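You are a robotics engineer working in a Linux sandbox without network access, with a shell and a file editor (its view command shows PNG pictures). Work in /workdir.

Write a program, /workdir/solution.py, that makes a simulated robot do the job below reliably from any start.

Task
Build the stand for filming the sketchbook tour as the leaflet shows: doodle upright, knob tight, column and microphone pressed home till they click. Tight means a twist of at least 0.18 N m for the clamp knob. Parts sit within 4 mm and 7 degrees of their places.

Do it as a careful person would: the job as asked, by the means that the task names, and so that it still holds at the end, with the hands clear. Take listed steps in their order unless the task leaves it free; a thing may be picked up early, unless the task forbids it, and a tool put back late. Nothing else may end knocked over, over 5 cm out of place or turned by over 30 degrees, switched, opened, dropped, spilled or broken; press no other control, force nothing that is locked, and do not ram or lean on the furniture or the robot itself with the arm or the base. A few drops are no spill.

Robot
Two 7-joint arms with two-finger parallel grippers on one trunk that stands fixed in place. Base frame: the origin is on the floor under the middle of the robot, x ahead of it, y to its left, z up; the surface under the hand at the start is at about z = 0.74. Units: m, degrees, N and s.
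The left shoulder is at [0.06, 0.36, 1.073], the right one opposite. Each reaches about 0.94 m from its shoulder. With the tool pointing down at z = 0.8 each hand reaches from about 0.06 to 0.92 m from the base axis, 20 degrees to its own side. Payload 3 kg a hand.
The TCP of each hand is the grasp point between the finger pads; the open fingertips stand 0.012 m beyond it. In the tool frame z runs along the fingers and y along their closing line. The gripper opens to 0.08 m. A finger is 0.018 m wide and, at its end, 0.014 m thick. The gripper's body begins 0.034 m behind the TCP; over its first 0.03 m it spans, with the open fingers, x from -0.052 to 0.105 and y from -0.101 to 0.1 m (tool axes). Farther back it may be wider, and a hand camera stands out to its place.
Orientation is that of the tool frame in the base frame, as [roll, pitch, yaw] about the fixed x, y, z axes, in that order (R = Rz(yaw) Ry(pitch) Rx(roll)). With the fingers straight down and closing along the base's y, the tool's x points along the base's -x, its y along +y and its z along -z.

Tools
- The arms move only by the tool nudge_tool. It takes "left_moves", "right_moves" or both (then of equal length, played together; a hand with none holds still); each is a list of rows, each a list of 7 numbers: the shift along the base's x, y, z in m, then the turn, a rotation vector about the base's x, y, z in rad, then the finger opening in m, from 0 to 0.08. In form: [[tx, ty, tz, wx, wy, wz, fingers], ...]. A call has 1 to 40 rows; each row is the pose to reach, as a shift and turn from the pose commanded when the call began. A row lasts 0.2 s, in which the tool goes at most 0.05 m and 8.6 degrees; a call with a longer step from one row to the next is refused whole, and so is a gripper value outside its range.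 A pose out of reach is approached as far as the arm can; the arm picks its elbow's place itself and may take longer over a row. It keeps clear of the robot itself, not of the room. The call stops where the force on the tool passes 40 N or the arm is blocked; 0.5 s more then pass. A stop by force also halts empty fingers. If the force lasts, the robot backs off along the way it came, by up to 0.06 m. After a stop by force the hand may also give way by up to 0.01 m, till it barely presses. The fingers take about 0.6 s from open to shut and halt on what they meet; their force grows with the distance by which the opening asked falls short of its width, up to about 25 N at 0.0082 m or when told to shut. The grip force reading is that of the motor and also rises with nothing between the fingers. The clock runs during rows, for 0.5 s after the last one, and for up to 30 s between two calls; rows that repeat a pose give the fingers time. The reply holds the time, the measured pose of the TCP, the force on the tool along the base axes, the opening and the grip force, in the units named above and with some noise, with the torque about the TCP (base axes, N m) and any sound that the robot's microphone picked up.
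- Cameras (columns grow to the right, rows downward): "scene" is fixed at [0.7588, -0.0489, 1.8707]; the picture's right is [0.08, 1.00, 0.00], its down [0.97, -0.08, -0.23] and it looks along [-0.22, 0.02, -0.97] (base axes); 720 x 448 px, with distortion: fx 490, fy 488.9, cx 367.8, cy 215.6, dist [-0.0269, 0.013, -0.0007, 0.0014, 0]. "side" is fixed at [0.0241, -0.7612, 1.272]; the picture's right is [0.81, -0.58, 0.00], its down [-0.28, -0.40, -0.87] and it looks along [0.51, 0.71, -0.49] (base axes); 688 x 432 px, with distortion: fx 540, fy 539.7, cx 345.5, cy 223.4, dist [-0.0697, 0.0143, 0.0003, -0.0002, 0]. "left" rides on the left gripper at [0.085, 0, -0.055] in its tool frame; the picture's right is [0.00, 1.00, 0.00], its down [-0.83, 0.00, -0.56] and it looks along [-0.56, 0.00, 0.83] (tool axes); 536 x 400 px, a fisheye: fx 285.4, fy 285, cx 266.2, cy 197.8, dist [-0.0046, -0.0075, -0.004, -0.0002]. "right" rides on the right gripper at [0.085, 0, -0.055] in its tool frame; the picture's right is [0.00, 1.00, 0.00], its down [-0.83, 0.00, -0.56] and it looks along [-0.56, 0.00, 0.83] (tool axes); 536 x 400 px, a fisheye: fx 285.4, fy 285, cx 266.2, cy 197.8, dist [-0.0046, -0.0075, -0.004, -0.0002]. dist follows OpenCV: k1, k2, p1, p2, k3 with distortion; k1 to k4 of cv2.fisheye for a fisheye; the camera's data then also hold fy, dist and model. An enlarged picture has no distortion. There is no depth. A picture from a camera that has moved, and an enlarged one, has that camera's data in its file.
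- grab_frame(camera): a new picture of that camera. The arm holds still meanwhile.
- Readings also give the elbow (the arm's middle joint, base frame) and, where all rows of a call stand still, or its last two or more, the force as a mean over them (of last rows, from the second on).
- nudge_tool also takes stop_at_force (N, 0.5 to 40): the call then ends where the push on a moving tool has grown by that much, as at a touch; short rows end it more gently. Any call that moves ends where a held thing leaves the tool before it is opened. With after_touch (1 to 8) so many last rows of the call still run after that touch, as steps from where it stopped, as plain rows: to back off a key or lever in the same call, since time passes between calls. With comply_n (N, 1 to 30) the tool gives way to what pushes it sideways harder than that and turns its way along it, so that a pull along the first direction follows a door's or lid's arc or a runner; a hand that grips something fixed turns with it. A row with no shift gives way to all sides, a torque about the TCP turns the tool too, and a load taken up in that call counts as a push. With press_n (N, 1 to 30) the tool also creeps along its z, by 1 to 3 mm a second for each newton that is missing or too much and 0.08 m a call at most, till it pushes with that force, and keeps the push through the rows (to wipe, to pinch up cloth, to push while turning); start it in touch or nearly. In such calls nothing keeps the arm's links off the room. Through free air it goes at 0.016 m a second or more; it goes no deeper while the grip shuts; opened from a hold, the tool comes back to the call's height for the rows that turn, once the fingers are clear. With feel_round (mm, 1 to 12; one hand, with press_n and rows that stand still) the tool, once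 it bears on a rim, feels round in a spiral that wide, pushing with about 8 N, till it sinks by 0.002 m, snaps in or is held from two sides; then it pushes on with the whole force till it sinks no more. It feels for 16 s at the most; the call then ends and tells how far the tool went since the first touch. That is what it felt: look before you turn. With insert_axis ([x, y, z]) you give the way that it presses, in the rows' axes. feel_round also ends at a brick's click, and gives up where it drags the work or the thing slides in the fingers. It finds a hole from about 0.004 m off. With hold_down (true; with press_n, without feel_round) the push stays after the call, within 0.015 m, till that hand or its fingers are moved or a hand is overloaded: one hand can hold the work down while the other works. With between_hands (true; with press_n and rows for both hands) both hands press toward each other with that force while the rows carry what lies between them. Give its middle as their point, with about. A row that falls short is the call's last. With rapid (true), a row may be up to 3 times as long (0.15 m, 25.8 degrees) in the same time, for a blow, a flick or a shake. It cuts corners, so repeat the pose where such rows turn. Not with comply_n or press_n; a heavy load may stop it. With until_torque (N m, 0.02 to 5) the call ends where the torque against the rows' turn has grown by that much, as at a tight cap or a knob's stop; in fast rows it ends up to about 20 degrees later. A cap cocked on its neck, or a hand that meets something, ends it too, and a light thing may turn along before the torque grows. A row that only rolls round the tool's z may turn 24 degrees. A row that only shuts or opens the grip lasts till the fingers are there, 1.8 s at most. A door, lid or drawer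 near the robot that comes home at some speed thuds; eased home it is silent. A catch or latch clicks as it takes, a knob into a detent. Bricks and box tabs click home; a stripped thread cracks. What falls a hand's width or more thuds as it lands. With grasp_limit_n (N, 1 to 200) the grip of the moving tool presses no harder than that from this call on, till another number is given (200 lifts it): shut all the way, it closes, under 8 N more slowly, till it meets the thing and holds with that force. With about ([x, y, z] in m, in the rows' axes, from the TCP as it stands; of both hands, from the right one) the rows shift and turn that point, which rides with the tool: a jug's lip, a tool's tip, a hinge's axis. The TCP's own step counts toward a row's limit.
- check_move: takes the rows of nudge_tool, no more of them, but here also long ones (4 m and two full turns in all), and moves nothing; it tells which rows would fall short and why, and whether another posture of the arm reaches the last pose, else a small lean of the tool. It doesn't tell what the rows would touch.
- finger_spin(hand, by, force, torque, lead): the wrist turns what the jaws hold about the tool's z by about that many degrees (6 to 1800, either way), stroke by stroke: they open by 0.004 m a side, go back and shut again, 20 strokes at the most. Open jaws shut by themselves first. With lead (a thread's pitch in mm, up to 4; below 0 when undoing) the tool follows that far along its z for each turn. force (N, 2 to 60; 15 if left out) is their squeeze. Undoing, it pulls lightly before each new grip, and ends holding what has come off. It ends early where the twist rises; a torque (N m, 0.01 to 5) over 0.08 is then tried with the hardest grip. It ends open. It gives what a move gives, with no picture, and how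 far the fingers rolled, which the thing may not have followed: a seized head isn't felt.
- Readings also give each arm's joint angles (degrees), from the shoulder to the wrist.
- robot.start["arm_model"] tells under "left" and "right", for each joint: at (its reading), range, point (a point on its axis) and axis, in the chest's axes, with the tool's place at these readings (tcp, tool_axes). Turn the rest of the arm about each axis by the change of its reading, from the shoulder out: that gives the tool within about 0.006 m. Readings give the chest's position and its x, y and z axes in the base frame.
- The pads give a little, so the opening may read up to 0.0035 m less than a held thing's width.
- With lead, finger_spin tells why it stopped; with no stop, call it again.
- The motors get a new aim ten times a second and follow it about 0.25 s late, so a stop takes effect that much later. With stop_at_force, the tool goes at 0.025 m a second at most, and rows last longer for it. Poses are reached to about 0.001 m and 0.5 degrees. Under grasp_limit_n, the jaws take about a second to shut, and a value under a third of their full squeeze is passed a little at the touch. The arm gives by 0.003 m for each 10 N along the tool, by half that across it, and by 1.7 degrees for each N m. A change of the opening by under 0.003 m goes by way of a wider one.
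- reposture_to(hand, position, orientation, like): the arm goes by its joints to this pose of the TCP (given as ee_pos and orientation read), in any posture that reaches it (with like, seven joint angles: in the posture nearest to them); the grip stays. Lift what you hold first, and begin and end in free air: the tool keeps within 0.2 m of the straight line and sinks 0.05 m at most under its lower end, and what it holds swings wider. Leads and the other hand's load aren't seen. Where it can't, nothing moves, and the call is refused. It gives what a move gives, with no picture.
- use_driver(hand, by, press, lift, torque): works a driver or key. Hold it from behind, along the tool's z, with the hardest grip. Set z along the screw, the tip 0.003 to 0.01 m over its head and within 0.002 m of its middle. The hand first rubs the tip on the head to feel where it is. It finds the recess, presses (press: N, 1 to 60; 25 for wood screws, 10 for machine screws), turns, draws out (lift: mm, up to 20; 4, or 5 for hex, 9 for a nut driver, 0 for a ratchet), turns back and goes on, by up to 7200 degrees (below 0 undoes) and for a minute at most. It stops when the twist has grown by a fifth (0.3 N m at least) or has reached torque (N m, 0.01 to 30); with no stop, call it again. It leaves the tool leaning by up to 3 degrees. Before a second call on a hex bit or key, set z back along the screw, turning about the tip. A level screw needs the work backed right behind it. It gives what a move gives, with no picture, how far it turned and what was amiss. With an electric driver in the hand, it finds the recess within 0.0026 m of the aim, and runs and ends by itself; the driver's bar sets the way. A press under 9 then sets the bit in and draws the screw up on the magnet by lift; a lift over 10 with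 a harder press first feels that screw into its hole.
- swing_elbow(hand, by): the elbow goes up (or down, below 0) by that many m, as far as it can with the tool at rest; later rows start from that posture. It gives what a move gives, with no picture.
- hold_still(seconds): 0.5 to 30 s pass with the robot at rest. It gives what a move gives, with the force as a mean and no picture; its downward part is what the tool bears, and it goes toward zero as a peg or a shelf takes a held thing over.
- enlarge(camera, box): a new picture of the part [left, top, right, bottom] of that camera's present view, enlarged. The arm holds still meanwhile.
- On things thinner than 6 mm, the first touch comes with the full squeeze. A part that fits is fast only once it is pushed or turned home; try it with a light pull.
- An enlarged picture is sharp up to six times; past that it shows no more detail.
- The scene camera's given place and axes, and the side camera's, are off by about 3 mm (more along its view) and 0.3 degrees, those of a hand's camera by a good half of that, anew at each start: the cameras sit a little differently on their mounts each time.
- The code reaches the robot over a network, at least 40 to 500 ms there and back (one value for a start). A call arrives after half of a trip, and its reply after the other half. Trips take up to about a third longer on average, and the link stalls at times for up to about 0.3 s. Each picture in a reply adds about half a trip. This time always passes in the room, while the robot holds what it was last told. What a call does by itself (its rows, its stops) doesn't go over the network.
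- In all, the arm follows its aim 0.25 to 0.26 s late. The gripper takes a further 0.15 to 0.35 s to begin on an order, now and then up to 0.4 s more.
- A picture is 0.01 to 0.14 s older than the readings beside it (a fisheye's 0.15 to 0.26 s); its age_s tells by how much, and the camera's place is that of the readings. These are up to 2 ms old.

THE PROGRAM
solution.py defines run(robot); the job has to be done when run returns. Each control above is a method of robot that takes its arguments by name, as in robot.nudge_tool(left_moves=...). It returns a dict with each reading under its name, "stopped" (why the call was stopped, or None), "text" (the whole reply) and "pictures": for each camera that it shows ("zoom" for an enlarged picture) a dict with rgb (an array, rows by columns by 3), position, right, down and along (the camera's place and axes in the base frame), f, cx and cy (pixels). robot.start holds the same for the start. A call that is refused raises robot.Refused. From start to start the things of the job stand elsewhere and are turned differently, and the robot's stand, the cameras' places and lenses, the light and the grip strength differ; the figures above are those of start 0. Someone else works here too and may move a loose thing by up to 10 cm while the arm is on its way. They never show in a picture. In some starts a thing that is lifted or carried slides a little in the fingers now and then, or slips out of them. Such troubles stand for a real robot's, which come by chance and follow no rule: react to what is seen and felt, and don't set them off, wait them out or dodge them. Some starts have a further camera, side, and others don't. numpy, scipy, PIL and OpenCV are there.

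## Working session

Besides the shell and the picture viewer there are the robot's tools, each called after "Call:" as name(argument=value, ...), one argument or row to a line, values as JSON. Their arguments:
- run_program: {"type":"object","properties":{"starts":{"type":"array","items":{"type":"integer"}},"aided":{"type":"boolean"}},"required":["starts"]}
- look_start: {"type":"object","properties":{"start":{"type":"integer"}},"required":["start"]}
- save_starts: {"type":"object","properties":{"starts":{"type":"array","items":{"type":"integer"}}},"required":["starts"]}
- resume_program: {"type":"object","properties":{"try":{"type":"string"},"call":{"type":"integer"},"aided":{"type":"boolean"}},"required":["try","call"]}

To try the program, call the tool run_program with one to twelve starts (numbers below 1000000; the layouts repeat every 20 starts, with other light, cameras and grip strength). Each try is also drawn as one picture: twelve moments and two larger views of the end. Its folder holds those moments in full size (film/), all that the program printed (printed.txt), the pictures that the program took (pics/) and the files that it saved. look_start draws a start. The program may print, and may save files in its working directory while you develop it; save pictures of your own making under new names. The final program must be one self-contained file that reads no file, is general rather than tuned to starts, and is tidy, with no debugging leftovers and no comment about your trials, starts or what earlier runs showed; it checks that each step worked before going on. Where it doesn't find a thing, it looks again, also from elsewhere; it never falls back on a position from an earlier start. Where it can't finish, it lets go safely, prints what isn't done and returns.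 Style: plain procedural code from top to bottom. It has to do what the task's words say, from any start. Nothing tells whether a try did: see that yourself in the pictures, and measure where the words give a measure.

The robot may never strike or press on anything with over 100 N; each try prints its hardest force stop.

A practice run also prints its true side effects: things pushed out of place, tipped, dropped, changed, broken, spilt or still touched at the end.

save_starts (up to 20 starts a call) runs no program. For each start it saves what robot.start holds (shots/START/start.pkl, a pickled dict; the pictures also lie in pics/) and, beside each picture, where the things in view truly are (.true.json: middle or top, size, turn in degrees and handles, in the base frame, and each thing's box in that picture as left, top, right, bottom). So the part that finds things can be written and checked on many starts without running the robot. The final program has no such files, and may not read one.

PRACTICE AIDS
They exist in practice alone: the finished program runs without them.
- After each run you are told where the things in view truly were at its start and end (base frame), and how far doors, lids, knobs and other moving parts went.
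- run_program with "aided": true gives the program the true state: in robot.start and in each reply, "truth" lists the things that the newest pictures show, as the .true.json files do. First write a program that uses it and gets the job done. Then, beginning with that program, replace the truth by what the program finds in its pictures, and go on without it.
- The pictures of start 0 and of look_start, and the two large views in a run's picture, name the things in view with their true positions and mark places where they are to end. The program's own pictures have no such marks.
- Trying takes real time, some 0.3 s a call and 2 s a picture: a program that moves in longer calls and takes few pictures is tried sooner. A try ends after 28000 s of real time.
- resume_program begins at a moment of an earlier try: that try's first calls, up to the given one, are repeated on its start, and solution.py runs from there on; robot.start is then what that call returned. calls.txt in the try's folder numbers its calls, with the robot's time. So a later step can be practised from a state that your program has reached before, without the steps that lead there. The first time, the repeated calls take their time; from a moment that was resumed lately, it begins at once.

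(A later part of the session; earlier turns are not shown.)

```bash
cd /workdir; cat dev/p4_find.py
```

```text
# ---------------------------------------------------------------- finding things

CAMERA = pose((0.085, 0, -0.055)) @ pose(turn=(0, -34.16, 0)) @ pose(turn=(0, 0, 90))
BASE_BLUE = np.array([94.0, 125.0, 136.0])
TABLE_AREA = (0.24, -0.72), (0.98, 0.56)
PARTS = ['battery', 'rest', 'book', 'column', 'long spacer', 'ring light', 'short spacer', 'arm', 'knob',
         'microphone', 'camera']
FELT_TOP = 28.3 * MM    # the TCP over the table when the fingertips touch the base
SURE = 0.35
FINE = (3, 2, 1.5, 1, 0.7, 0.5, 0.5)
RAISED = {'book': 8 * MM, 'column': 4 * MM}
DULL = ('rest', 'ring light', 'arm', 'column', 'long spacer')
AROUND = np.vstack([np.eye(3), -np.eye(3)])


def middle_of(name, T):
    return carry(T, MODELS[name]['middle'])


def lowest(name, T):
    return carry(T, MODELS[name]['faces'])[..., 2].min()


def laid_flat(name, T):
    """T turned about the part's middle until its most upright axis is quite upright."""
    axis = T[:3, np.argmax(abs(T[2, :3]))]
    return nudged(T, np.concatenate([np.zeros(3), np.cross(axis * np.sign(axis[2]), UP)]), middle_of(name, T))


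def outline_points(name, T, margin=0.0):
    points = carry(T, MODELS[name]['shell'][::20])
    return points + margin * unit(points - points.mean(0))


def level_at(job, points):
    """Height of the surface under some points."""
    level = np.full(np.shape(points)[:-1], job.table)
    for name, top in [('left board', 6), ('right board', 6), ('base', 14.3)]:
        if name in job.where:
            inside = (abs(carry(inverse(job.where[name]), points)[..., :2]) < MODELS[name]['half'][:2]).all(-1)
            level = np.where(inside, job.table + top * MM, level)
    return level


def blockers(job):
    found = [(MODELS[name], T) for name, T in job.where.items() if 'board' not in name]
    if job.held:
        found.append((MODELS[job.held.name], tool(job, job.held.hand) @ job.held.grip))
    return found


def hand_view(job, hand, points):
    """An enlarged picture of some points from a hand's camera."""
    lens = job.robot.start['pictures'][hand]
    height, width = lens['rgb'].shape[:2]
    local = carry(inverse(tool(job, hand) @ CAMERA), points)
    angle = np.minimum(np.arctan2(np.linalg.norm(local[:, :2], axis=1), local[:, 2]), 0.8)
    pixels = [lens['cx'], lens['cy']] + lens['f'] * angle[:, None] * unit(local[:, :2])
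    half = np.clip(np.ptp(pixels, axis=0).max() / 2 + 14, 50, 170)
    middle = np.clip((pixels.min(0) + pixels.max(0)) / 2, half, [width - 1 - half, height - 1 - half])
    picture = call(job, 'enlarge', camera=hand, box=[int(n) for n in (*(middle - half), *(middle + half))])
    view = make_view(picture['pictures']['zoom'], hand, job.gain[hand])
    view['T'] = view['T'] @ job.mount[hand]
    view['blockers'] = blockers(job) + [(gripper_model(job.readings[hand + '_opening']), tool(job, hand))]
    return view


def scene_view(job):
    """The whole picture of the scene camera, put together from enlarged parts, with both hands out of the way."""
    for hand in HANDS:
        park(job, hand)
    height, width = job.robot.start['pictures']['scene']['rgb'].shape[:2]
    tiles = []
    for row in range(3):
        for column in range(3):
            left, top = column * (width - 12) // 3, row * (height - 8) // 3
            box = [left, top, left + (width - 12) // 3 + 12, top + (height - 8) // 3 + 8]
            tiles.append(call(job, 'enlarge', camera='scene', box=box)['pictures']['zoom'])
    picture = stitch(tiles)
    view = make_view(picture, 'scene', table_gain(make_view(picture, 'scene'), job.table))
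    view['T'] = view['T'] @ job.mount['scene']
    view['blockers'] = [(MODELS[name], job.where[name]) for name in job.fitted[1:]]
    return view


def aim(point, reach, yaw, pitch):
    """The tool pose whose camera looks at a point from so far; at pitch -34 it looks straight down."""
    T = pose(turn=(0, 0, yaw)) @ pose(turn=(0, -pitch, 0)) @ DOWN
    return shifted(T, point - carry(T @ CAMERA, (0, 0, reach)))


def in_sight_of(T, points, things):
    """Whether nothing stands between the camera at a tool pose and some points."""
    middle = points.mean(0)
    way = (T @ CAMERA)[:3, 3] - middle
    out = (things - middle) @ unit(way)
    near = things[(out > np.linalg.norm(points - middle, axis=1).max()) & (out < np.linalg.norm(way))] - middle
    return np.linalg.norm(np.cross(near, unit(way)), axis=1).min(initial=1) > 10 * MM


def view_from(job, hand, poses, points):
    """A view of some points from the first of the tool poses that is clear and in reach, or None."""
    things = obstacles(job)
    for T in poses:
        if hand_gap(job, T, WIDE, things) > 20 * MM and in_sight_of(T, points, things) and arm_fits(job, hand, T, things):
            job.opening[hand] = WIDE
            travel(job, hand, T)
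            return hand_view(job, hand, points)
    return None


def views_round(job, hand, points, reach, sides):
    """Views of some points from several sides (yaw, pitch), as far as the arm gets there."""
    side, middle = HANDS[hand], (points.min(0) + points.max(0)) / 2
    for yaw, pitch in sides:
        poses = [aim(middle, reach + further, side * yaw * share, pitch + more)
                 for more in (0, 10, -12, 20, -25) for share in (1, 0.6) for further in (0, 0.04, 0.1)]
        view = view_from(job, hand, poses, points)
        if view:
            yield view


def touch_base(job, hand):
    """The base's pose at the height that the fingertips find on its top."""
    base = job.where['base']
    touching = tool_pose(carry(base, FELT_TOP * UP), -45 * HANDS[hand])
    job.opening[hand] = 0.02
    travel(job, hand, backed(touching, 0.025))
    touched = feel(job, hand, backed(touching, -0.01), 3, 2 * MM)
    error = tool(job, hand)[2, 3] - touching[2, 3]
    feel(job, hand, backed(touching, 0.025), 12)
    if not touched or abs(error) > 8 * MM:
        raise Setback('the %s hand does not feel the base where it is seen' % hand)
    return shifted(base, error * UP)


def calibrate(job, hand):
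    """Learns from views of the base, and from a touch on it, how a hand's camera sits on its mount and how it tints."""
    model, base = MODELS['base'], job.where['base']
    views = list(views_round(job, hand, outline_points('base', base), 0.24, [(30, -30), (65, -12), (0, 5), (-60, -10)]))
    if len(views) > 2:
        skin, colours, _ = visible_skin(views[0], model, base)
        gain = BASE_BLUE / np.median(sample(views[0]['rgb'], project(views[0], skin[colours == 'blue'])), axis=0)
        views = [dict(view, rgb=view['rgb'] * np.float32(gain), slopes={}) for view in views]
        T, mount = fit_with_camera(views, model, base, (20, 20, 10, 0.01, 0.01, 5))
        scores = [agreement([dict(view, T=view['T'] @ mount)], model, T) for view in views]
        if min(scores) > SURE and np.mean(scores) > 0.55:
            job.where['base'] = T
            T, mount = fit_with_camera(views, model, touch_base(job, hand), (20, 20, 0.01, 0.01, 0.01, 5))
            job.where['base'], job.table = T, T[2, 3]
            job.mount[hand], job.gain[hand] = job.mount[hand] @ mount, job.gain[hand] * gain
            return
    raise Setback('the %s camera does not make out the base' % hand)


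def blanked(job, view, name):
    """The view with the known things painted out that might be taken for a part."""
    rgb = view['rgb'].copy()
    for other, T in job.where.items():
        if other != name and 'board' not in other and (name in DULL or other == 'leaflet' and name in PARTS):
            faces = MODELS[other]['faces']
            faces = carry(T, faces[faces[..., 2].max(1) > 15 * MM] if other == 'base' else faces)
            for quad in project(view, faces[carry(inverse(view['T']), faces)[..., 2].max(1) > 0.02]):
                cv2.fillConvexPoly(rgb, np.int32(quad), (0, 0, 255))
    return dict(view, rgb=rgb, slopes={}, blockers=[])


def find_clutter(job, view):
    """Points round any large coloured heap, such as a cloth, that belongs to no known thing."""
    rgb, shown, grid = floor_plan(view, (0.2, -0.95), (1.1, 0.7), job.table + 0.03, 5 * MM)
    heap = np.uint8(shown & (likeness(tones(rgb) * [1, 1, 0] + [0, 0, 4.5], 'yellow') > 0.2))
    heap = cv2.morphologyEx(cv2.morphologyEx(heap, cv2.MORPH_CLOSE, np.ones((3, 3))), cv2.MORPH_OPEN, np.ones((9, 9)))
    depth = cv2.distanceTransform(heap, cv2.DIST_L2, 3) * 5 * MM
    job.clutter = grid[depth > 0] + np.minimum(2.5 * depth[depth > 0], 0.085)[:, None] * UP


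def find_table(job, view):
    """The edges (outward normal, offset) of the table top: round the large patches of its colour, the boards and the base."""
    rgb, shown, grid = floor_plan(view, (0.2, -0.9), (0.95, 0.7), job.table, 5 * MM)
    bare = np.uint8(shown & (abs(tones(rgb) - tones(TABLE_COLOUR)) < (0.025, 0.04, 0.45)).all(-1))
    _, patches, sizes, _ = cv2.connectedComponentsWithStats(cv2.morphologyEx(bare, cv2.MORPH_OPEN, np.ones((7, 7))))
    large = 1 + np.flatnonzero(sizes[1:, 4] > max(400, 0.2 * sizes[1:, 4].max(initial=0)))
    feet = [carry(T, MODELS[name]['shell']) for name, T in job.where.items() if name == 'base' or 'board' in name]
    return ConvexHull(np.concatenate(feet + [grid[np.isin(patches, large)]])[:, :2]).equations


def spot(job, view, name, area=TABLE_AREA, least=0.2, fallen=False):
    """Looks for a thing in the scene camera's view and notes where it seems to be. Tells how well it was seen."""
    raised = 0 if fallen else RAISED.get(name, 0)
    level = job.table + (3 * MM + raised if name in PARTS else 0)
    for score, T in sightings(blanked(job, view, name), name, ways_to_lie(name, fallen), *area, level, 7)[:1]:
        if score > least:
            ray = middle_of(name, T) - view['T'][:3, 3]
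            sunk = (level_at(job, middle_of(name, T)) + raised if name in PARTS else job.table) - lowest(name, T)
            job.where[name] = shifted(T if name in PARTS else levelled(T), ray * sunk / ray[2])
            return score
    return 0


def survey(job):
    """Finds the base, calibrates the cameras on it, and finds everything else in the scene camera's picture."""
    view = scene_view(job)
    if not spot(job, view, 'base', least=0.1):
        raise Setback('the base is not to be seen')
    seen = job.where['base']
    x, y = seen[:2, 3]
    areas = {'leaflet': ((x + 0.17, y - 0.3), (x + 0.45, y + 0.3)),
             'left board': ((x - 0.2, y + 0.2), (x + 0.2, y + 0.45)),
             'right board': ((x - 0.2, y - 0.45), (x + 0.2, y - 0.2))}
    find_clutter(job, view)
    spot(job, view, 'leaflet', areas['leaflet'], 0)
    for hand in HANDS:
        calibrate(job, hand)
    seen = fit([view], MODELS['base'], seen, (20, 20, 1, 0.02, 0.02, 1), (3, 3, 2, 2, 1.5, 1.5))
    correction = inverse(view['T']) @ job.where['base'] @ inverse(seen) @ view['T']
    job.mount['scene'], view['T'] = job.mount['scene'] @ correction, view['T'] @ correction
    for name, area in areas.items():
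        spot(job, view, name, area, 0)
    unsure = [name for name in [name for name in PARTS if name not in DULL] + list(DULL) if spot(job, view, name) < 0.46]
    for name in unsure:
        find_again(job, name)
    job.table_top = find_table(job, view)


def move_stand(job, T):
    """Notes that the base, with all that is on it, stands in another pose."""
    change = T @ inverse(job.where['base'])
    for name in job.fitted:
        job.where[name] = change @ job.where[name]


def measure_stand(job, hand):
    """Measures where the base stands, from two sides."""
    base = job.where['base']
    views = list(views_round(job, hand, outline_points('base', base), 0.24, [(45, -15), (-45, -15)]))
    if views:
        score, T = best_fit(views, 'base', [base], (8, 8, 0.1, 0.02, 0.02, 4))
        if score > SURE + 0.1:
            return move_stand(job, T)
    raise Setback('the base is not where it was')


def take_stock(job):
    """Looks from above for things that are no longer where they were."""
    view = scene_view(job)
    find_clutter(job, view)
    base = job.where['base']
    score = agreement([view], MODELS['base'], base, 1.5 * MM)
    if score < 0.4 and spot(job, view, 'base', (base[:2, 3] - 0.13, base[:2, 3] + 0.13), score + 0.1):
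        found, job.where['base'] = job.where['base'], base
        move_stand(job, found)
        measure_stand(job, nearer_hand(found[:3, 3]))
    for name in PARTS:
        if name not in job.fitted:
            score = 0
            if name in job.where:
                score = best_fit([view], name, [job.where[name]], (2, 2, 1, 1, 1, 2), (2, 1.5))[0]
            if score < SURE:
                spot(job, view, name, least=max(0.2, score + 0.15), fallen=True)


def best_fit(views, name, starts, spread, reaches=(8, 6, 5, 4, 3, 2, 1.5, 1, 0.7, 0.5), axes=np.eye(3)):
    """Score and pose of the best fit from several starts."""
    if name == 'knob':
        starts = [start @ pose(turn=(0, 0, yaw)) for start in starts for yaw in (0, 13, -13)]
    fits = [fit(views, MODELS[name], start, spread, reaches, axes) for start in starts]
    return max(((agreement(views, MODELS[name], T), T) for T in fits), key=lambda entry: entry[0])


def jostled(name, T, steps, axes=np.eye(3)):
    """T after each of some shifts and turns (three mm, three degrees) along and about the axes."""
    about = middle_of(name, T)
    return [nudged(T, np.concatenate([axes @ step[:3] * MM, axes @ np.radians(step[3:])]), about) for step in steps]


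def doodle_upright(views, T):
    """The book's pose, or that half a turn on: the one with the blue sky toward +x and the sand toward -x."""
    sky = np.array([(x, y, 6.5) for x in np.linspace(12, 19, 6) for y in np.linspace(-26, 26, 20)]) * MM
    blueness = 0
    for view in views:
        tone = [tones(sample(view['rgb'], project(view, carry(T, sky * [side, 1, 1])))) for side in (1, -1)]
        blueness += np.median(tone[0][:, 1] - tone[0][:, 0]) - np.median(tone[1][:, 1] - tone[1][:, 0])
    return T if blueness > 0 else T @ pose(turn=(0, 0, 180))


def accept(job, views, name, T):
    """Notes a part's pose if it is possible, enough of it is in sight and every view bears it out. Tells whether it is so."""
    model = MODELS[name]
    in_sight = max(unblocked(view, model, T, model['skin'][::5]).mean() for view in views)
    if in_sight < 0.12 or lowest(name, T) < job.table - 7 * MM or min(agreement([view], model, T) for view in views) < SURE:
        return False
    job.where[name] = doodle_upright(views, T) if name == 'book' else T
    return True


def recognise(job, views, name):
    """Fits a part that lies about where it is thought to be, flat if the views allow. Tells whether it is there.

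    One view alone says little about tilt."""
    T, single = job.where[name], len(views) == 1
    level, loose = (10, 10, 3, 0.5, 0.5, 20), (10, 10, 5, 8, 8, 20)
    heights = [(0, 0, dz, 0, 0, 0) for dz in (0, -4, 5, 11)]
    tilts = [(0, 0, 6, a, b, 0) for a, b in [(14, 0), (-14, 0), (0, 14), (0, -14)]]
    score, best = best_fit(views, name, jostled(name, laid_flat(name, T), heights), level)
    trials = [(0.78, jostled(name, T, heights), level if single else loose),
              (SURE + 0.05 if single else 0.55, [start for T in (T, best) for start in jostled(name, T, tilts, T[:3, :3])], loose)]
    for enough, starts, spread in trials:
        if score < enough:
            tilted_score, tilted = best_fit(views, name, starts, spread)
            if tilted_score > score + 0.04 and lowest(name, tilted) > job.table - 4 * MM:
                score, best = tilted_score, tilted
    return accept(job, views, name, best)


def nearer_hand(place):
    return 'left' if place[1] > 0 else 'right'


def look_round(job, name, place):
    """Searches for a part round a place with a hand's camera. Tells whether it was found."""
    place = np.array([*place[:2], level_at(job, place)])
    first = None
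    for hand in sorted(HANDS, key=lambda hand: -HANDS[hand] * place[1]):
        for view in views_round(job, hand, place + 0.13 * AROUND * [1, 1, 0], 0.2, [(0, -25), (-60, 0), (60, 0)]):
            if first is None:
                first = view
                found = sightings(blanked(job, view, name), name, ways_to_lie(name, True),
                                  place[:2] - 0.11, place[:2] + 0.11, place[2], 8)
                starts = [start for score, T in found if score > 0.2
                          for start in jostled(name, T, [(0, 0, dz, 0, 0, 0) for dz in (0, 9)])]
                if not starts:
                    return False
            elif accept(job, [first, view], name, best_fit([first, view], name, starts, (10, 10, 8, 12, 12, 20))[1]):
                return True
        if first is not None and view is not first:
            break
    return False


def look_closer(job, name):
    """Measures a part from two sides. Tells whether it is about where it is thought to be."""
    hand, points = nearer_hand(middle_of(name, job.where[name])), outline_points(name, job.where[name], 20 * MM)
    views = list(islice(views_round(job, hand, points, 0.17, [(-50, 0), (50, 0), (0, -25), (-100, 0)]), 2))
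    return len(views) > 1 and recognise(job, views, name)


def find_again(job, name):
    """Searches for a part where it seems to be, where it was lost, and then all over the table."""
    places = [job.last_seen[name]] if name in job.last_seen else []
    if name in job.where:
        places.insert(0, middle_of(name, job.where[name]))
        if look_closer(job, name):
            return
    grid = [np.array([x, y, job.table]) for x in (0.38, 0.56, 0.74) for y in np.arange(-0.62, 0.5, 0.18)]
    first = places[-1] if places else job.where['base'][:3, 3]
    for place in places + sorted(grid, key=lambda place: np.linalg.norm(place[:2] - first[:2])):
        if look_round(job, name, place):
            return
    job.lost.append(name)
    raise Setback('the %s is nowhere to be seen' % name)


def refresh_neighbours(job, view, name):
    """Refits the things round a part, so that the fingers can be kept off them."""
    middle = middle_of(name, job.where[name])
    for other, T in job.where.items():
        near = np.linalg.norm(outline_points(other, T) - middle, axis=1).min() < MODELS[name]['radius'] + 0.05
        if near and other != name and other not in job.fitted:
            spread = (4, 4, 0.1, 0.05, 0.05, 2) if other not in PARTS else (4, 4, 3, 2, 2, 8)
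            score, found = best_fit([view], other, [T], spread)
            if score > SURE and alike(other, found, T, 20 * MM, 15):
                job.where[other] = found


def measure_grip(job, spread):
    """A view of the held part, and the score and pose of a fit that stays close to how it is thought to sit."""
    held = job.held
    now = tool(job, held.hand)
    view = hand_view(job, held.hand, outline_points(held.name, now @ held.grip, 6 * MM))
    return view, *best_fit([view], held.name, [now @ held.grip], spread, FINE, now[:3, :3])


def check_grip(job):
    """Measures how the held part sits in the fingers. Tells whether it was made out.

    One view says little about depth, so a slide has to fit clearly better to be believed."""
    held = job.held
    now = tool(job, held.hand)
    view, score, found = measure_grip(job, (0.3, 0.5, 0.3, 0.3, 1, 0.3))
    fall = np.degrees(np.arctan2(-now[2, 0], -now[2, 2]))
    axes = (now @ pose(turn=(0, fall, 0)))[:3, :3]
    for gain, slides, spread in [(0.05, [(0, 0), (0, 5)], (0.3, 0.5, 4, 0.4, 5, 0.4)),
                                 (0.12, [(0, 0), (6, 0), (-6, 0), (0, 10)], (3, 0.5, 3, 3, 5, 3))]:
        if score < 0.78 - gain:
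            starts = [now @ pose((0, 0, 0), (0, fall, 0)) @ pose((x * MM, 0, z * MM), (0, turn - fall, 0)) @ held.grip
                      for x, z in slides for turn in (0, 12, -12)]
            slid_score, slid = best_fit([view], held.name, starts, spread, axes=axes)
            if slid_score > score + gain:
                score, found = slid_score, slid
    if score > SURE:
        held.grip = inverse(now) @ found
    return score > SURE
```

```bash
cd /workdir; cat dev/p1b_parts.py; cat dev/t_state.py; cat dev/dbg.py; cat ed.py; cat lg.sh
```

```text
def sleeve(colour, height):
    return square([colour, colour, colour, 'hole'], [(8.7, 0), (13, 0), (13, height), (8.7, height), (8.7, 0)])


def pin(low, high, x, y):
    return turned('steel', [(2.9, low), (2.9, high - 1.5), (1.9, high), (0, high)], x, y)


def brackets(colour, a, b, thick, long, low, high, x=0.0):
    """Four corner angles."""
    out = []
    for sx, sy in [(1, 1), (1, -1), (-1, 1), (-1, -1)]:
        out.append(block(colour, thick / 2, long / 2, low, high, x + sx * (a - thick / 2), sy * (b - long / 2)))
        out.append(block(colour, (long - thick) / 2, thick / 2, low, high,
                         x + sx * (a - (long + thick) / 2), sy * (b - thick / 2)))
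    return out


def leaning_sheet(colour, half_width, foot, top, height):
    _, rings = block(colour, 1.5, half_width, 0, height)
    rings[..., 0] += foot * MM + rings[..., 2] * (top - foot) / height
    return colour, rings


def gripper_model(opening):
    """The fingers and the palm as they hide things from the hand's camera, in the tool frame."""
    half = opening / MM / 2
    levels = [(11.5, 10, 27, -38), (11.5, 10, 27, -23), (9.5, 7, 15.5, -5.1), (9.5, 0, 15.5, -5), (9.5, 0, 15.5, 11.5)]
    fingers = [tapered('black', [(-x, x, side * (half + inner), side * (half + outer), z)
                                 for x, inner, outer, z in levels]) for side in (1, -1)]
    return build_model(fingers + [block('grey', 21, 100, -90, -36)], 20)


# Every part has its origin on its underside, and the axes that it has in the finished stand:
# z up, x from the book toward the column.
BOARD = [block('board', 140, 130, 0, 6), block('board', 140, 2, 6, 10, y=128), block('board', 140, 2, 6, 10, y=-128)]
SOLIDS = {
    'base': [block('black', 100, 100, 0, 13.7, r=2), block('blue', 98, 98, 13.7, 14.3),
             square('black', [(0, 14.3), (19, 14.3), (19, 43.6), (10.3, 43.6), (8.8, 41.2), (8.8, 14.4)], 70.7),
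             solid('black', [(35.1, 18.2, 0, 14.3), (35.1, 18.2, 0, 21.6), (34.6, 17.5, 0, 21.6), (32.5, 15.3, 0, 18.5),
                             (32.5, 15.3, 0, 14.3)], 55.2, -62.1),
             pin(14.3, 22, -30, 51.4), pin(14.3, 22, -30, -51.4)],
    'battery': [pillow('green', 32, 15, 0, 20, 2.7)],
    'rest': [block('wood', 29.1, 59.3, 0, 9, r=4), block('wood', 22.2, 34.9, 9, 17.2),
             *[turned('hole', [(3.7, 9), (3.7, 9.1), (0, 9.1)], 0, y) for y in (51.5, -51.5)],
             *brackets('wood', 29.2, 41.9, 3.8, 12, 9, 20.2)],
    'book': [block('purple', 24.5, 37, 0, 2.2, r=3), block('page', 22.5, 31.1, 2.2, 6.5)],
    'column': [square('steel', [(0, 0), (6.5, 0), (8, 2.6), (8, 26.3), (12.8, 26.3), (12.8, 30.2), (7.6, 30.2),
                                (7.6, 161.3), (5.6, 167.6), (0, 167.6)]),
               turned('steel', [(2.9, 167.6), (2.9, 177), (1.4, 179.3), (0, 179.3)])],
    'long spacer': [sleeve('grey', 60)],
    'ring light': [sleeve('black', 22), block('black', 19, 7.8, 0, 11.3, -32),
                   turned('white', [(34, 2.9), (50.1, 2.9), (50.1, 11.3), (34, 11.3), (34, 2.9)], -99.8)],
    'short spacer': [sleeve('orange', 35)],
    'arm': [sleeve('black', 22), block('black', 31, 10.8, 0, 10, -44), pin(10, 16.8, -48, 0),
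            solid('black', [(12.4, 12.4, 12.4, 0), (25, 33.1, 2, 0), (25, 33.1, 2, 4.4), (12.4, 12.4, 12.4, 4.4),
                            (12.4, 12.4, 12.4, 0)], -100.3),
            *brackets('black', 24.6, 32.6, 2.4, 12.3, 4.4, 10, -100.3)],
    'knob': [turned('red', [(3.3, 6), (3.3, 0), (12, 0), (12, 6)]), fluted('red', [(3.4, 6), (16, 6), (16, 18), (3.4, 18), (3.4, 6)])],
    'microphone': [turned('black', [(0, 0), (8, 0), (8, 20)]),
                   turned('yellow', [(0, 20), (8.6, 20), (10.6, 23), (10.6, 34), (9.7, 37.3), (7.8, 39.6), (4.6, 41.3),
                                     (0, 42)])],
    'camera': [turned('black', [(0, 0), (11.4, 0), (11.4, 10.4)]), pillow('teal', 20.1, 28, 10.4, 36.5, 4.3),
               block('black', 15.1, 22, 36.5, 36.7)],
    'left board': BOARD + [block('board', 16, 5, 6, 15, 110, 45), block('board', 16, 5, 6, 15, 110, -45),
                           block('board', 22, 12, 6, 14, -85, -75),
                           turned('board', [(19, 6), (19, 18), (12, 18), (12, 6)], 19, -70)],
    'right board': BOARD + [block('board', 15, 22, 6, 14, -100.5, -72)],
    'leaflet': [leaning_sheet('paper', 210, -95, 44, 265)],
}

# Ranges of log(red / green), log(blue / green) and log brightness, where the table top has TABLE_COLOUR.
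TABLE_COLOUR = np.array([135.0, 138.0, 125.0])
COLOURS = {
    'black': [(-0.10, 0.10), (-0.15, 0.05), (2.6, 4.2)],
    'blue': [(-0.36, -0.16), (0.02, 0.15), (4.1, 5.2)],
    'board': [(0.04, 0.16), (-0.34, -0.16), (4.5, 5.4)],
    'green': [(-1.20, -0.42), (-0.95, -0.38), (3.3, 4.9)],
    'grey': [(-0.06, 0.05), (-0.11, 0.03), (3.4, 4.85)],
    'hole': [(-0.20, 0.80), (-0.70, 0.05), (2.6, 4.3)],
    'orange': [(0.42, 1.00), (-0.95, -0.33), (3.2, 5.1)],
    'page': [(-0.28, 0.08), (-0.18, 0.14), (4.5, 5.6)],
    'paper': [(-0.04, 0.04), (-0.09, 0.00), (4.9, 5.6)],
    'purple': [(0.08, 0.35), (0.08, 0.50), (3.0, 4.5)],
    'red': [(0.70, 1.60), (-0.22, 0.03), (3.3, 5.0)],
    'steel': [(-0.04, 0.15), (-0.33, 0.03), (4.2, 5.7)],
    'teal': [(-0.90, -0.28), (-0.22, -0.02), (3.4, 4.9)],
    'white': [(-0.03, 0.03), (-0.09, 0.01), (4.9, 5.7)],
    'wood': [(0.11, 0.28), (-0.50, -0.26), (3.9, 5.2)],
    'yellow': [(0.08, 0.38), (-1.70, -0.80), (3.8, 5.3)],
}
SHADES = {'black': -1, 'blue': 1, 'white': 1, 'page': 1}
MODELS = {name: build_model(solids, 3.0 if 'board' in name else 5.0 if name == 'leaflet' else 1.5)
          for name, solids in SOLIDS.items()}
SKETCHES = {name: build_model(solids, 1.8 + 60 * MODELS[name]['radius']) for name, solids in SOLIDS.items()}

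# Turn about z (degrees) after which a thing looks the same; 0 for round ones.
PERIOD = {'base': 360, 'battery': 180, 'rest': 180, 'book': 180, 'column': 90, 'long spacer': 90, 'ring light': 360,
          'short spacer': 90, 'arm': 360, 'knob': 40, 'microphone': 0, 'camera': 180, 'left board': 360,
          'right board': 360, 'leaflet': 360}

# The turns (degrees) in which a part can rest other than upright.
TUMBLES = {'battery': [(90, 0, 0)], 'rest': [(180, 0, 0)], 'book': [(180, 0, 0)], 'column': [(90, 0, 0)],
           'long spacer': [(90, 0, 0)], 'ring light': [(179.9, 0, 6.5)], 'short spacer': [(90, 0, 0)],
           'arm': [(179.8, 0, 8.6)], 'knob': [(90, 0, 0), (180, 0, 0)], 'microphone': [(84, 0, 0)],
           'camera': [(32, 0, 0), (0, 51, 0), (90, 0, 0), (0, 90, 0), (180, 0, 0)]}
exec(open('/workdir/dev/refit.py').read())
for f in ('p3_robot','p4_find','p5_plan','p6_job'): exec(open(f'/workdir/dev/{f}.py').read())
def set_tool(job,hand,T,opening=None):
    job.readings[hand+'_ee_pos']=T[:3,3].copy();job.readings[hand+'_orientation']=Rotation.from_matrix(T[:3,:3]).as_euler('xyz',degrees=True)
    job.readings[hand+'_opening']=opening if opening is not None else 0.08
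def load_state(path):
    st=pickle.load(open(path if path.startswith('/') else '/workdir/runs/'+path,'rb'))
    job=SimpleNamespace(**st[0]);job.readings=st[3] if len(st)>3 else {}
    return job
def six(v): return tool_pose(np.array(v[:3])*MM,v[3],v[4:6])
def why(job,name,goals,top=4):
    start=job.where[name];exact,rough=surroundings(job,name,[start]);own=carry(start,MODELS[name]['shell'])
    at_place=surroundings(job,name,goals);costs,holds,widths=grips(name)
    ends=np.array([T for g in goals for T in equals(name,g)]);picks,places=np.array(equals(name,start))@holds[:,None],ends@holds[:,None]
    for hand in HANDS:
        pc,qc=strain(job,hand,picks),strain(job,hand,places);tot=costs+pc.min(1)+qc.min(1)
        for k in np.argsort(tot)[:top]:
            i,j=pc[k].argmin(),qc[k].argmin();o=min(WIDE,widths[k]+.008);B=gripper_boxes(o)
            g=lambda T,P,t:float(round(box_gap(T,*B,P,job.table if t else -9)/MM,1))
            print(hand,k,round(tot[k],1),holds[k][:3,3]/MM,'pick',unfold(hand,picks[k,i]),[g(picks[k,i],P,t) for P,t in ((exact,True),(own,False),(rough,False))],arm_fits(job,hand,picks[k,i],rough),'place',unfold(hand,places[k,j]),[g(places[k,j],P,True) for P in at_place],arm_fits(job,hand,places[k,j],at_place[1]))
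def last_state(run,tag='setback',k=-1): return load_state(sorted(glob.glob(f'/workdir/runs/{run}/state_*_{tag}.pkl'),key=lambda f:int(f.split('/')[-1].split('_')[1]))[k])


# ---- development hooks (not part of the final program)
import pickle, time, traceback, os
np.set_printoptions(suppress=True, precision=2, linewidth=200)
cv2.setNumThreads(1)
_LOG = {}
def log(*a):
    if 'f' not in _LOG: _LOG['f'] = open('log.txt', 'a')
    print(*a, file=_LOG['f'], flush=True)
_call, _best_fit, _plan_move, _run, _hand_view = call, best_fit, plan_move, run, hand_view
_NAMES = {'base':'filming stand base','battery':'battery pack','rest':'book rest','book':'open doodle book','column':'square column','long spacer':'long spacer','ring light':'ring light','short spacer':'short spacer','arm':'camera arm','knob':'clamp knob','microphone':'microphone','camera':'small camera'}
def call(job, control, **a):
    _LOG['job'] = job
    r = _call(job, control, **a)
    _LOG['n'] = _LOG.get('n', 0) + 1
    if 'truth' in r: _LOG.setdefault('truth', {}).update({t['name']: t for t in r['truth']})
    if control not in ('enlarge', 'check_move'):
        h = a.get('hand') or ('left' if 'left_moves' in a else 'right')
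        extra = {k: v for k, v in a.items() if 'moves' not in k and k not in ('hand',)}
        odd = {k: v for k, v in r.items() if not k.startswith(('left_', 'right_', 'chest', 'left j', 'right j')) and k not in ('text', 'time', 'pictures', 'truth') and v}
        log('  #%d t%.1f' % (_LOG['n'], r.get('time', 0)), control[:5], h[0], len(a.get(h + '_moves', [])), extra or '', (unfold(h, tool(job, h)) * [1e3, 1e3, 1e3, 1, 1, 1]).round(1), 'F', r[h + '_wrist_force'], 'o', r[h + '_opening'], 'q', np.round(r[h + '_joint angles']).astype(int), str(odd).replace('the force on the tool changed by as much as was asked; the commanded pose now lies', 'touch') if odd else '')
    elif control == 'check_move' and 'fall short' in r['text']: log('  check:', r['text'][:200])
    return r
def _overlay(view, items, r=10):
    im = np.ascontiguousarray((255 * np.clip(view['rgb'] / 255, 0, 1) ** 0.8).astype(np.uint8))
    for model, T in items:
        idx, out = visible_edges(view, model, T)
        for p, o in zip(project(view, carry(T, model['points'][idx])), out): cv2.circle(im, (int(p[0] * 16), int(p[1] * 16)), r, (255, 0, 255) if o else (0, 255, 255), -1, cv2.LINE_AA, 4)
    return im[..., ::-1]
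def hand_view(job, hand, points):
    v = _hand_view(job, hand, points); v['n'] = _LOG['n']; v['tool'] = tool(job, hand); v['opening'] = job.readings[hand + '_opening']
    names = {id(m): k for k, m in MODELS.items()}
    os.makedirs('v', exist_ok=True)
    pickle.dump(dict(v, rgb=cv2.imencode('.jpg', np.clip(v['rgb'] / job.gain[hand], 0, 255).round().astype(np.uint8), [1, 97])[1], gain=job.gain[hand], slopes={}, blockers=[(names[id(m)], T) for m, T in v['blockers'] if id(m) in names]), open('v/%03d.pkl' % v['n'], 'wb'))
    return v
def best_fit(views, name, starts, spread, *a, **k):
    t = time.process_time(); score, T = _best_fit(views, name, starts, spread, *a, **k)
    who = traceback.extract_stack()[-2].name; m = MODELS[name]['middle']; tr = _LOG.get('truth', {}).get(_NAMES.get(name))
    ax = k.get('axes', a[1] if len(a) > 1 else np.eye(3))
    log('fit', who, name, 'v', [v.get('n') for v in views], 'x%d' % len(starts), 'score %.2f' % score, 'moved', ax.T @ (carry(T, m) - carry(starts[0], m)) / MM, ax.T @ np.degrees(turn_between(starts[0], T)), 'err', ((carry(T, m) - tr['centre']) / MM).round(1) if tr else '', '%.1fs' % (time.process_time() - t))
    if who != 'refresh_neighbours' and 'n' in views[-1]:
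        cv2.imwrite('v/%03d_%s_%s.jpg' % (views[-1]['n'], who, name.replace(' ', '')), _overlay(views[-1], [(MODELS[name], T)]))
        pickle.dump(dict(name=name, views=[v['n'] for v in views], starts=starts, T=T, score=score, who=who, spread=spread, axes=ax), open('v/%03d_%s_%s.fit' % (views[-1]['n'], who, name.replace(' ', '')), 'wb'))
    return score, T
def plan_move(job, name, *a, **k):
    t = time.process_time(); p = _plan_move(job, name, *a, **k)
    log('plan', name, p and (p.hand, 'stand' if p.onto_stand else 'ASIDE', 'cost %.1f' % p.cost, 'tcp', (inverse(p.grip)[:3, 3] / MM).round(1), 'pick', unfold(p.hand, p.pick)[3:].round(), 'place', unfold(p.hand, p.goal @ inverse(p.grip))[3:].round(), 'fall', p.fall / MM), '%.1fs' % (time.process_time() - t))
    return p
def _save(job, tag):
    pickle.dump(({k: v for k, v in vars(job).items() if k not in ('robot', 'readings')}, {k: dict(p, rgb=np.zeros(p['rgb'].shape[:2] + (0,))) for k, p in job.robot.start['pictures'].items()}, _LOG['n'], {k: v for k, v in job.readings.items() if k not in ('pictures', 'truth', 'arm_model')}), open('state_%03d_%s.pkl' % (_LOG['n'], tag.replace(' ', '')), 'wb'))
_fit_part, _put_in_place, _begin, _height_over, _scene_view, _sightings = fit_part, put_in_place, begin, height_over, scene_view, sightings
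def fit_part(job, name):
    if job.held and RESUME: put_in_place(job); return
    _save(job, name); log('=====', name, 'at call', _LOG['n'], 'cpu %.0f' % time.process_time())
    return _fit_part(job, name)
def put_in_place(job):
    _save(job, 'held' + job.held.name)
    return _put_in_place(job)
_note_fitted = note_fitted
def note_fitted(job, name):
    r = _note_fitted(job, name)
    tr = _LOG.get('truth')
    if tr:
        t = lambda n: tr[_NAMES[n]]
        B = pose(np.array(t('base')['centre']) - MODELS['base']['middle'] * UP, (0, 0, t('base').get('yaw', t('base').get('turn', 0)) + 90)); W = {'base': B}
        for n in job.fitted[1:]: W[n] = W[SEATS[n][0]] @ pose(np.array(SEATS[n][1]) * MM)
        if len(job.fitted) == 2: log('truth', t('base'))
        log('TRUE', 'base', t('base')['centre'], t('base').get('yaw'), '; '.join('%s %s %s' % (n[:4], ((t(n)['centre'] - middle_of(n, W[n])) / MM).round(1), t(n).get('yaw')) for n in job.fitted[1:] if len(job.fitted) == 12 or n in job.fitted[-1:] + ['column']))
    return r
def height_over(job, goal):
    h = _height_over(job, goal); D = inverse(goal) @ tool(job, job.held.hand) @ job.held.grip
    if _LOG.get('h') != _LOG['n']: log('   over', (D[:3, 3] / MM).round(1), np.degrees(turn_between(np.eye(4), D)).round(1))
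    _LOG['h'] = _LOG['n']
    return h
def scene_view(job):
    v = _scene_view(job); os.makedirs('v', exist_ok=True)
    cv2.imwrite('v/%03d_scene.jpg' % _LOG['n'], np.clip(v['rgb'], 0, 255).astype(np.uint8)[..., ::-1], [1, 92])
    pickle.dump(dict(v, rgb=None, blockers=[]), open('v/%03d_scene.pkl' % _LOG['n'], 'wb'))
    return v
def sightings(view, name, *a, **k):
    t = time.process_time(); r = _sightings(view, name, *a, **k)
    log('sight', name, view.get('n', 'scene'), [('%.2f' % s, middle_of(name, T).round(3).tolist(), round(float(T[2, 2]), 1)) for s, T in r[:2]], '%.1fs' % (time.process_time() - t))
    return r
class Cap(BaseException): pass
def _init(self, *a):
    Exception.__init__(self, *a); log('SETBACK', *a)
    _LOG.setdefault('sb', []).append(a[0])
    if 'job' in _LOG: _save(_LOG['job'], 'setback')
    if _LOG['sb'][-9:].count(a[0]) >= (6 if 'slipped' in a[0] else 4) or _LOG.get('n', 0) > 1300: raise Cap()
Setback.__init__ = _init
RESUME = None
def begin(job):
    if RESUME:
        state, pictures, _LOG['n'] = pickle.load(open(RESUME, 'rb'))[:3]; _LOG['job'] = job
        vars(job).update(state); job.robot.start['pictures'] = pictures
        return
    _begin(job)
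    log('survey', {k: (T[:3, 3] / MM).round(1).tolist() for k, T in job.mount.items()}, job.gain, 'cpu %.0f' % time.process_time())
_read_arm = read_arm
def read_arm(start, hand):
    return None if RESUME else _read_arm(start, hand)
def run(robot):
    _LOG.clear()
    try: _run(robot)
    except Cap: print('CAPPED'); log('CAPPED')
    except Exception:
        log(traceback.format_exc()); print(traceback.format_exc()[-600:])
    log('cpu %.0f' % time.process_time())
def sub(f,a,b):
    f='/workdir/dev/'+f;s=open(f).read(); assert s.count(a)==1,(f,a,s.count(a)); open(f,'w').write(s.replace(a,b))
def func(f,name,new):
    import re
    f='/workdir/dev/'+f;s=open(f).read();m=re.search(r'^def %s\(.*?(?=^\S|\Z)'%name,s,re.S|re.M)
    a=m.start();m2=re.search(r'\n\n\n|\Z',s[a:]);b=a+m2.start()
    end='\n' if b==len(s) else ''
    open(f,'w').write(s[:a]+new.strip('\n')+end+s[b:] if new.strip() else s[:a]+s[b+3:])
#!/bin/bash
# lg.sh RUN [grep-pattern] [width]: compact log
sed -e 's/ q \[[^]]*\]//; s/array(//g; s/np.float64//g; s/ \+/ /g; s/stop_at_force/saf/' -e "s/{'saf': \([0-9.]*\), 'comply_n': 30}/f\1/; s/'stopped': //; s/.stopped in row \([0-9]*\) ([a-z]* hand): touch on the row[^'\"]*'s[^\"]*\"/T\1/; s/nudge //; s/'insert_axis': \[0, 0, -1\]//; s/\[ /[/g; s/ \]/]/g; s/ [0-9.]*s$//" /workdir/runs/$1/log.txt | grep -E "${2:-.}" | cut -c1-${3:-190}
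```

```bash
cd /workdir; ls runs/017_start34/*.pkl | head -20; ./lg.sh 017_start34 '=====|SETBACK|plan long|#1[5-9][0-9] ' 200 | head -50
```

```text
runs/017_start34/state_049_battery.pkl
runs/017_start34/state_064_heldbattery.pkl
runs/017_start34/state_076_rest.pkl
runs/017_start34/state_090_heldrest.pkl
runs/017_start34/state_101_book.pkl
runs/017_start34/state_114_heldbook.pkl
runs/017_start34/state_124_column.pkl
runs/017_start34/state_144_heldcolumn.pkl
runs/017_start34/state_156_longspacer.pkl
runs/017_start34/state_171_heldlongspacer.pkl
runs/017_start34/state_174_setback.pkl
runs/017_start34/state_373_setback.pkl
runs/017_start34/state_583_setback.pkl
runs/017_start34/state_794_setback.pkl
runs/017_start34/state_998_setback.pkl
===== battery at call 49 cpu 60
===== rest at call 76 cpu 62
===== book at call 101 cpu 69
===== column at call 124 cpu 72
 #150 t347.7 l 4 f6 [630.4 -47.5 880.3 -90.4 -59.8 0.3] F [0.1, 0.7, -1.0] o 0.0158 
 #151 t349.2 l 2 f6 [629.3 -48.3 880.1 -89.7 -60.3 0.1] F [0.0, -0.4, -2.0] o 0.0158 
 #152 t350.8 l 2 f6 [630.3 -47.7 880. -89.7 -59.8 0.1] F [0.5, 0.3, -2.3] o 0.0158 
 #153 t355.5 l 18 f7 [630.1 -46.4 850.1 -89.8 -60. 0.1] F [-0.6, 3.9, -2.2] o 0.0158 {T18, 'heard': 'snap', 'stopped in row 18 (left hand)': "touch on the row's line, as far along as the tool got"}
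 #154 t358.4 l 8 {'press_n': 15, } [630.1 -46.4 850. -90. -60. 0.] F [-3.2, 4.6, 13.7] o 0.0158 
 #155 t360.9 l 3 [630.1 -46.4 850. -90. -60. 0.] F [-0.9, 0.4, -1.1] o 0.0227 
 #156 t364.7 l 12 f6 [631. -12. 870. -89.7 -60. 0.3] F [0.5, -0.6, -0.9] o 0.0227 
===== long spacer at call 156 cpu 98
plan long spacer ('right', 'stand', 'cost 7.6', 'tcp', [-5.7, -0. , 60.7]), 'pick', [25., -19., 41.]), 'place', [180., -0., -45.]), 'fall', (0.0))
 #158 t372.8 l 26 [270.1 619.3 1100.2 29.7 -0.1 0.3] F [0.3, -0.2, -0.5] o 0.0227 
 #159 t378.9 repos l 0 {'position': [0.27, 0.62, 1.1], 'orientation': [179.99999999999997, 0.0, -150.0], 'like': [-51.03557390449569, -40.332942174001985, 0.020354517345607573, 151.2557541257194, 0.01
 #161 t383.8 r 15 [448.8 -390.5 880.2 24.8 -19. 40.8] F [-0.2, 0.2, 0.6] o 0.08 
plan long spacer ('right', 'stand', 'cost 7.6', 'tcp', [-5.7, -0. , 60.7]), 'pick', [25., -19., 41.]), 'place', [180., -0., -45.]), 'fall', (0.0))
 #164 t388.3 r 5 [393.1 -329. 854.9 24.7 -18.9 40.8] F [-0.1, 0.2, 0.1] o 0.0398 
plan long spacer ('right', 'stand', 'cost 7.6', 'tcp', [-5.7, -0. , 60.7]), 'pick', [25., -19., 41.]), 'place', [180., -0., -45.]), 'fall', (0.0))
 #166 t392.2 r 3 [393.1 -329.1 854.9 24.8 -19. 40.8] F [-0.2, -0.3, 0.7] o 0.0398 
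 #167 t395.1 r 8 f6 [376.4 -335.3 836. 25.3 -19.3 40.6] F [1.1, 0.1, -0.5] o 0.0398 
 #168 t399.1 r 14 f6 [344.4 -350.9 801.4 25.3 -19.3 40.6] F [-0.2, -0.2, 0.9] o 0.0398 
 #170 t402.3 r 3 [344.5 -350.9 801.6 24.8 -19. 40.8] F [-0.3, 0.3, 1.3] o 0.0258 
 #172 t407.6 r 13 f12 [344.4 -350.7 846.3 24.7 -18.9 40.8] F [-0.5, 0.4, -0.3] o 0.0258 
 #174 t414.3 r 40 [449.9 -237.3 1053.5 82.9 -11.9 8.4] F [0.4, -0.2, 1.1] o 0.0001 {'stopped in row 20 (right hand): the held thing left the tool; the commanded pose is now the measured one', 'heard':
SETBACK the long spacer slipped out of the fingers
 #175 t416.4 r 3 [449.7 -237.6 1053.4 82.8 -11.9 8.4] F [-0.6, 0.9, -0.1] o 0.0081 
 #177 t422.3 r 20 [270.3 -619.8 1100.4 -29.8 0.2 -0.] F [-0.4, -0.1, -1.1] o 0.0081 
 #188 t456.3 r 20 [877.1 -288.3 910.1 49.9 7.7 -6.6] F [0.2, -0.6, 0.0] o 0.0797 
 #191 t461.5 r 5 [880.3 -318. 890.1 59.9 17.6 -10.] F [-0.9, 0.1, 0.7] o 0.0797 
 #194 t466.7 r 4 [880.3 -314.6 914.8 60. 8.6 -5.1] F [0.5, 0.6, -0.3] o 0.0797 
 #197 t501.0 r 14 [468.4 -224.9 860. 0.1 0.1 25.2] F [0.5, -0.4, 0.6] o 0.0797 
SETBACK the long spacer is nowhere to be seen
SETBACK the long spacer is nowhere to be seen
SETBACK the long spacer is nowhere to be seen
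SETBACK the long spacer is nowhere to be seen
```

```bash
cd /workdir; cat dev/p1_geom.py; cat dev/refit.py | head -30
```

```text
from functools import lru_cache
from itertools import islice, product
from types import SimpleNamespace

import cv2
import numpy as np
from scipy.spatial import ConvexHull, cKDTree
from scipy.spatial.transform import Rotation

MM = 0.001
UP = np.array([0.0, 0.0, 1.0])


# ---------------------------------------------------------------- poses

def pose(place=(0, 0, 0), turn=(0, 0, 0)):
    """4x4 pose from a place (m) and a rotation vector (degrees)."""
    T = np.eye(4)
    T[:3, :3] = Rotation.from_rotvec(np.radians(turn)).as_matrix()
    T[:3, 3] = place
    return T


def inverse(T):
    out = np.eye(4)
    out[:3, :3] = T[:3, :3].T
    out[:3, 3] = -T[:3, :3].T @ T[:3, 3]
    return out


def carry(T, points):
    return np.asarray(points) @ T[:3, :3].T + T[:3, 3]


def shifted(T, by):
    out = T.copy()
    out[..., :3, 3] += by
    return out


def levelled(T):
    return pose(T[:3, 3], (0, 0, np.degrees(np.arctan2(T[1, 0], T[0, 0]))))


def turn_between(A, B):
    """Rotation vector (rad, base axes) that takes the orientation of A to that of B."""
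    return Rotation.from_matrix(B[:3, :3] @ A[:3, :3].T).as_rotvec()


def degrees_between(A, B):
    return np.degrees(np.linalg.norm(turn_between(A, B)))


def distance(A, B):
    return np.linalg.norm(A[:3, 3] - B[:3, 3])


def nudged(T, step, about):
    """T after a small shift and turn (six numbers) about a point."""
    out = np.eye(4)
    out[:3, :3] = Rotation.from_rotvec(step[3:]).as_matrix()
    out[:3, 3] = about + step[:3] - out[:3, :3] @ about
    return out @ T


def unit(v):
    return v / np.maximum(np.linalg.norm(v, axis=-1, keepdims=True), 1e-12)


# ---------------------------------------------------------------- shapes (sizes in mm)

def solid(colour, levels, x=0.0, y=0.0):
    """A skin over a run of rounded rectangles (half x, half y, corner radius, z), from below, outside first.

    The colour is one name, or one for each band between two levels."""
    widest = max(level[2] for level in levels)
    steps = 0 if widest == 0 else 2 if widest < 2.2 else 4 if widest < 20 else 10
    rings = []
    for a, b, r, z in levels:
        ring = []
        for corner, (sx, sy) in enumerate([(1, 1), (-1, 1), (-1, -1), (1, -1)]):
            for angle in np.radians(90 * corner + np.linspace(0, 90, steps + 1)):
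                ring.append([x + sx * (a - r) + r * np.cos(angle), y + sy * (b - r) + r * np.sin(angle), z])
        rings.append(ring)
    return colour, np.array(rings) * MM


def block(colour, a, b, low, high, x=0.0, y=0.0, r=0.0):
    return solid(colour, [(0, 0, 0, low), (a, b, r, low), (a, b, r, high), (0, 0, 0, high)], x, y)


def turned(colour, profile, x=0.0, y=0.0):
    return solid(colour, [(r, r, r, z) for r, z in profile], x, y)


def square(colour, profile, x=0.0, y=0.0):
    return solid(colour, [(a, a, 0, z) for a, z in profile], x, y)


def tapered(colour, levels):
    """A block whose sides may slope, from levels (x, x, y, y, z) listed from below."""
    rings = []
    for xa, xb, ya, yb, z in levels:
        (x0, x1), (y0, y1) = sorted((xa, xb)), sorted((ya, yb))
        rings.append([[x1, y1, z], [x0, y1, z], [x0, y0, z], [x1, y0, z]])
    rings = np.array(rings) * MM
    ends = np.repeat(rings.mean(1, keepdims=True), 4, 1)
    return colour, np.concatenate([ends[:1], rings, ends[-1:]])


def fluted(colour, profile):
    """A round thing with nine lobes."""
    angles = np.radians(np.arange(0, 360, 40)[:, None] + [-13.3, -8.3, 8.3, 13.3]).ravel()
    outline = np.column_stack([np.cos(angles), np.sin(angles), 0 * angles]) * np.tile([0.917, 1, 1, 0.917], 9)[:, None]
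    return colour, np.array([r * outline + z * UP for r, z in profile]) * MM


def pillow(colour, a, b, low, high, r):
    """A block with all its edges rounded."""
    arc = [(r * (1 - np.sin(t)), r * (1 - np.cos(t))) for t in np.radians([0, 22.5, 45, 67.5, 90])]
    lower = [(a - d, b - d, r - d, low + h) for d, h in arc]
    upper = [(a - d, b - d, r - d, high - h) for d, h in arc[::-1]]
    return solid(colour, [(0, 0, 0, low)] + lower + upper + [(0, 0, 0, high)])


def build_model(solids, spacing=1.5):
    """Faces, sample points on edges and sample points on faces of a list of solids."""
    faces, normals, colours = [], [], []
    points, tangents, sides, skin, skin_face = [], [], [], [], []
    for colour, rings in solids:
        fresh = np.linalg.norm(rings - np.roll(rings, 1, 1), axis=2).max(0) > 1e-7
        rings = rings[:, fresh]
        count, around = rings.shape[:2]
        index = -np.ones((count, around), int)
        for i in range(count - 1):
            for j in range(around):
                k = (j + 1) % around
                quad = np.array([rings[i, j], rings[i, k], rings[i + 1, k], rings[i + 1, j]])
                normal = np.cross(quad[2] - quad[0], quad[3] - quad[1])
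                if np.linalg.norm(normal) < 1e-12:
                    continue
                index[i, j] = len(faces)
                amount = int(np.linalg.norm(normal) / 2 / (2 * spacing * MM) ** 2 + len(faces) * 0.618 % 1)
                u, v = ((np.arange(amount)[:, None] + len(faces)) * [0.7549, 0.5698] % 1).T
                w0, w1 = np.linalg.norm(quad[1] - quad[0]), np.linalg.norm(quad[2] - quad[3])
                if abs(w1 - w0) > 1e-6:
                    v = (np.sqrt(w0 ** 2 + v * (w1 ** 2 - w0 ** 2)) - w0) / (w1 - w0)
                skin.extend(np.stack([(1 - u) * (1 - v), u * (1 - v), u * v, (1 - u) * v], 1) @ quad)
                skin_face += [len(faces)] * amount
                faces.append(quad)
                normals.append(unit(normal))
                colours.append(colour if isinstance(colour, str) else colour[i])
        if np.allclose(rings[0], rings[-1]):
            index[-1] = index[-2]
        for i in range(count - 1):
            for j in range(around):
                across = (rings[i, j], rings[i, (j + 1) % around], index[i, j], index[i - 1, j])
                along = (rings[i, j], rings[i + 1, j], index[i, j], index[i, j - 1])
                for start, end, one, other in (across, along):
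                    length = np.linalg.norm(end - start)
                    if one < 0 or other < 0 or length < 1e-5 or normals[one] @ normals[other] > 0.9999:
                        continue
                    amount = max(1, round(length / (spacing * MM)))
                    for t in (np.arange(amount) + 0.5) / amount:
                        points.append(start + t * (end - start))
                        tangents.append((end - start) / amount)
                        sides.append((one, other))
    model = dict(faces=faces, normals=normals, colours=colours, points=points, tangents=tangents,
                 sides=sides, skin=skin, skin_face=skin_face)
    model = {key: np.array(value) for key, value in model.items()}
    model['crease'] = np.einsum('ij,ij->i', *model['normals'][model['sides'].T]) < 0.85
    corners = model['faces'].reshape(-1, 3)
    model['middle'] = (corners.min(0) + corners.max(0)) / 2
    model['half'] = corners.max(0) - model['middle']
    model['shell'] = np.concatenate([model['skin'], model['points'][::2]])
    model['radius'] = np.linalg.norm(corners - model['middle'], axis=1).max()
    return model
exec(open('/workdir/dev/off.py').read())
cv2.setNumThreads(1)
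np.set_printoptions(suppress=True,precision=2,linewidth=200)
def load(run,n):
    v=pickle.load(open(f'/workdir/runs/{run}/v/{n:03d}.pkl','rb'))
    v['rgb']=cv2.imdecode(v['rgb'],1).astype(np.float32)*np.float32(v['gain'])
    v['leeway']=2.5;v['named']=v['blockers'];v['blockers']=[(MODELS[k],T) for k,T in v['named']]+gripper_blockers(v)
    return v
def gripper_blockers(v):
    return [(gripper_model(v['opening']),v['tool'])] if 'gripper_model' in globals() else [(build_model([finger(s,v['opening']) for s in (1,-1)],20),v['tool'])]
def loadfit(path):
    f=pickle.load(open(path,'rb'));run=path.split('/')[-3];f['V']=[load(run,n) for n in f['views']];return f
_V={}
def old_views(key):
    if not _V:
        V=pickle.load(open('/workdir/runs/004_start0/views.pkl','rb'));_V['V']=V;_V['m']={}
        for h in ('left','right'):
            W=[make_view(x[3],h) for x in V if x[0]=='base' and x[1]==h]
            B,_V['m'][h]=fit_with_camera(W,MODELS['base'],true_pose(0,'base',MODELS),(20,20,10,.1,.1,5))
    out=[]
    for x in _V['V']:
        if x[0] in key:
            v=make_view(x[3],x[1]);v['T']=v['T']@_V['m'][x[1]];out.append(v)
    return out
def refit(name,mk,D,groups,stiff={},reaches=(2,2,1.5,1.5,1,1,1,.7,.7,.7,.5,.5)):
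    D=dict(D);D0=dict(D)
    def make(d): return mk(SimpleNamespace(**d))
    def verts(d): return np.concatenate([r.reshape(-1,3) for c,r in make(d)])
    def jac(m):
        V0=verts(D);ends=[]
```

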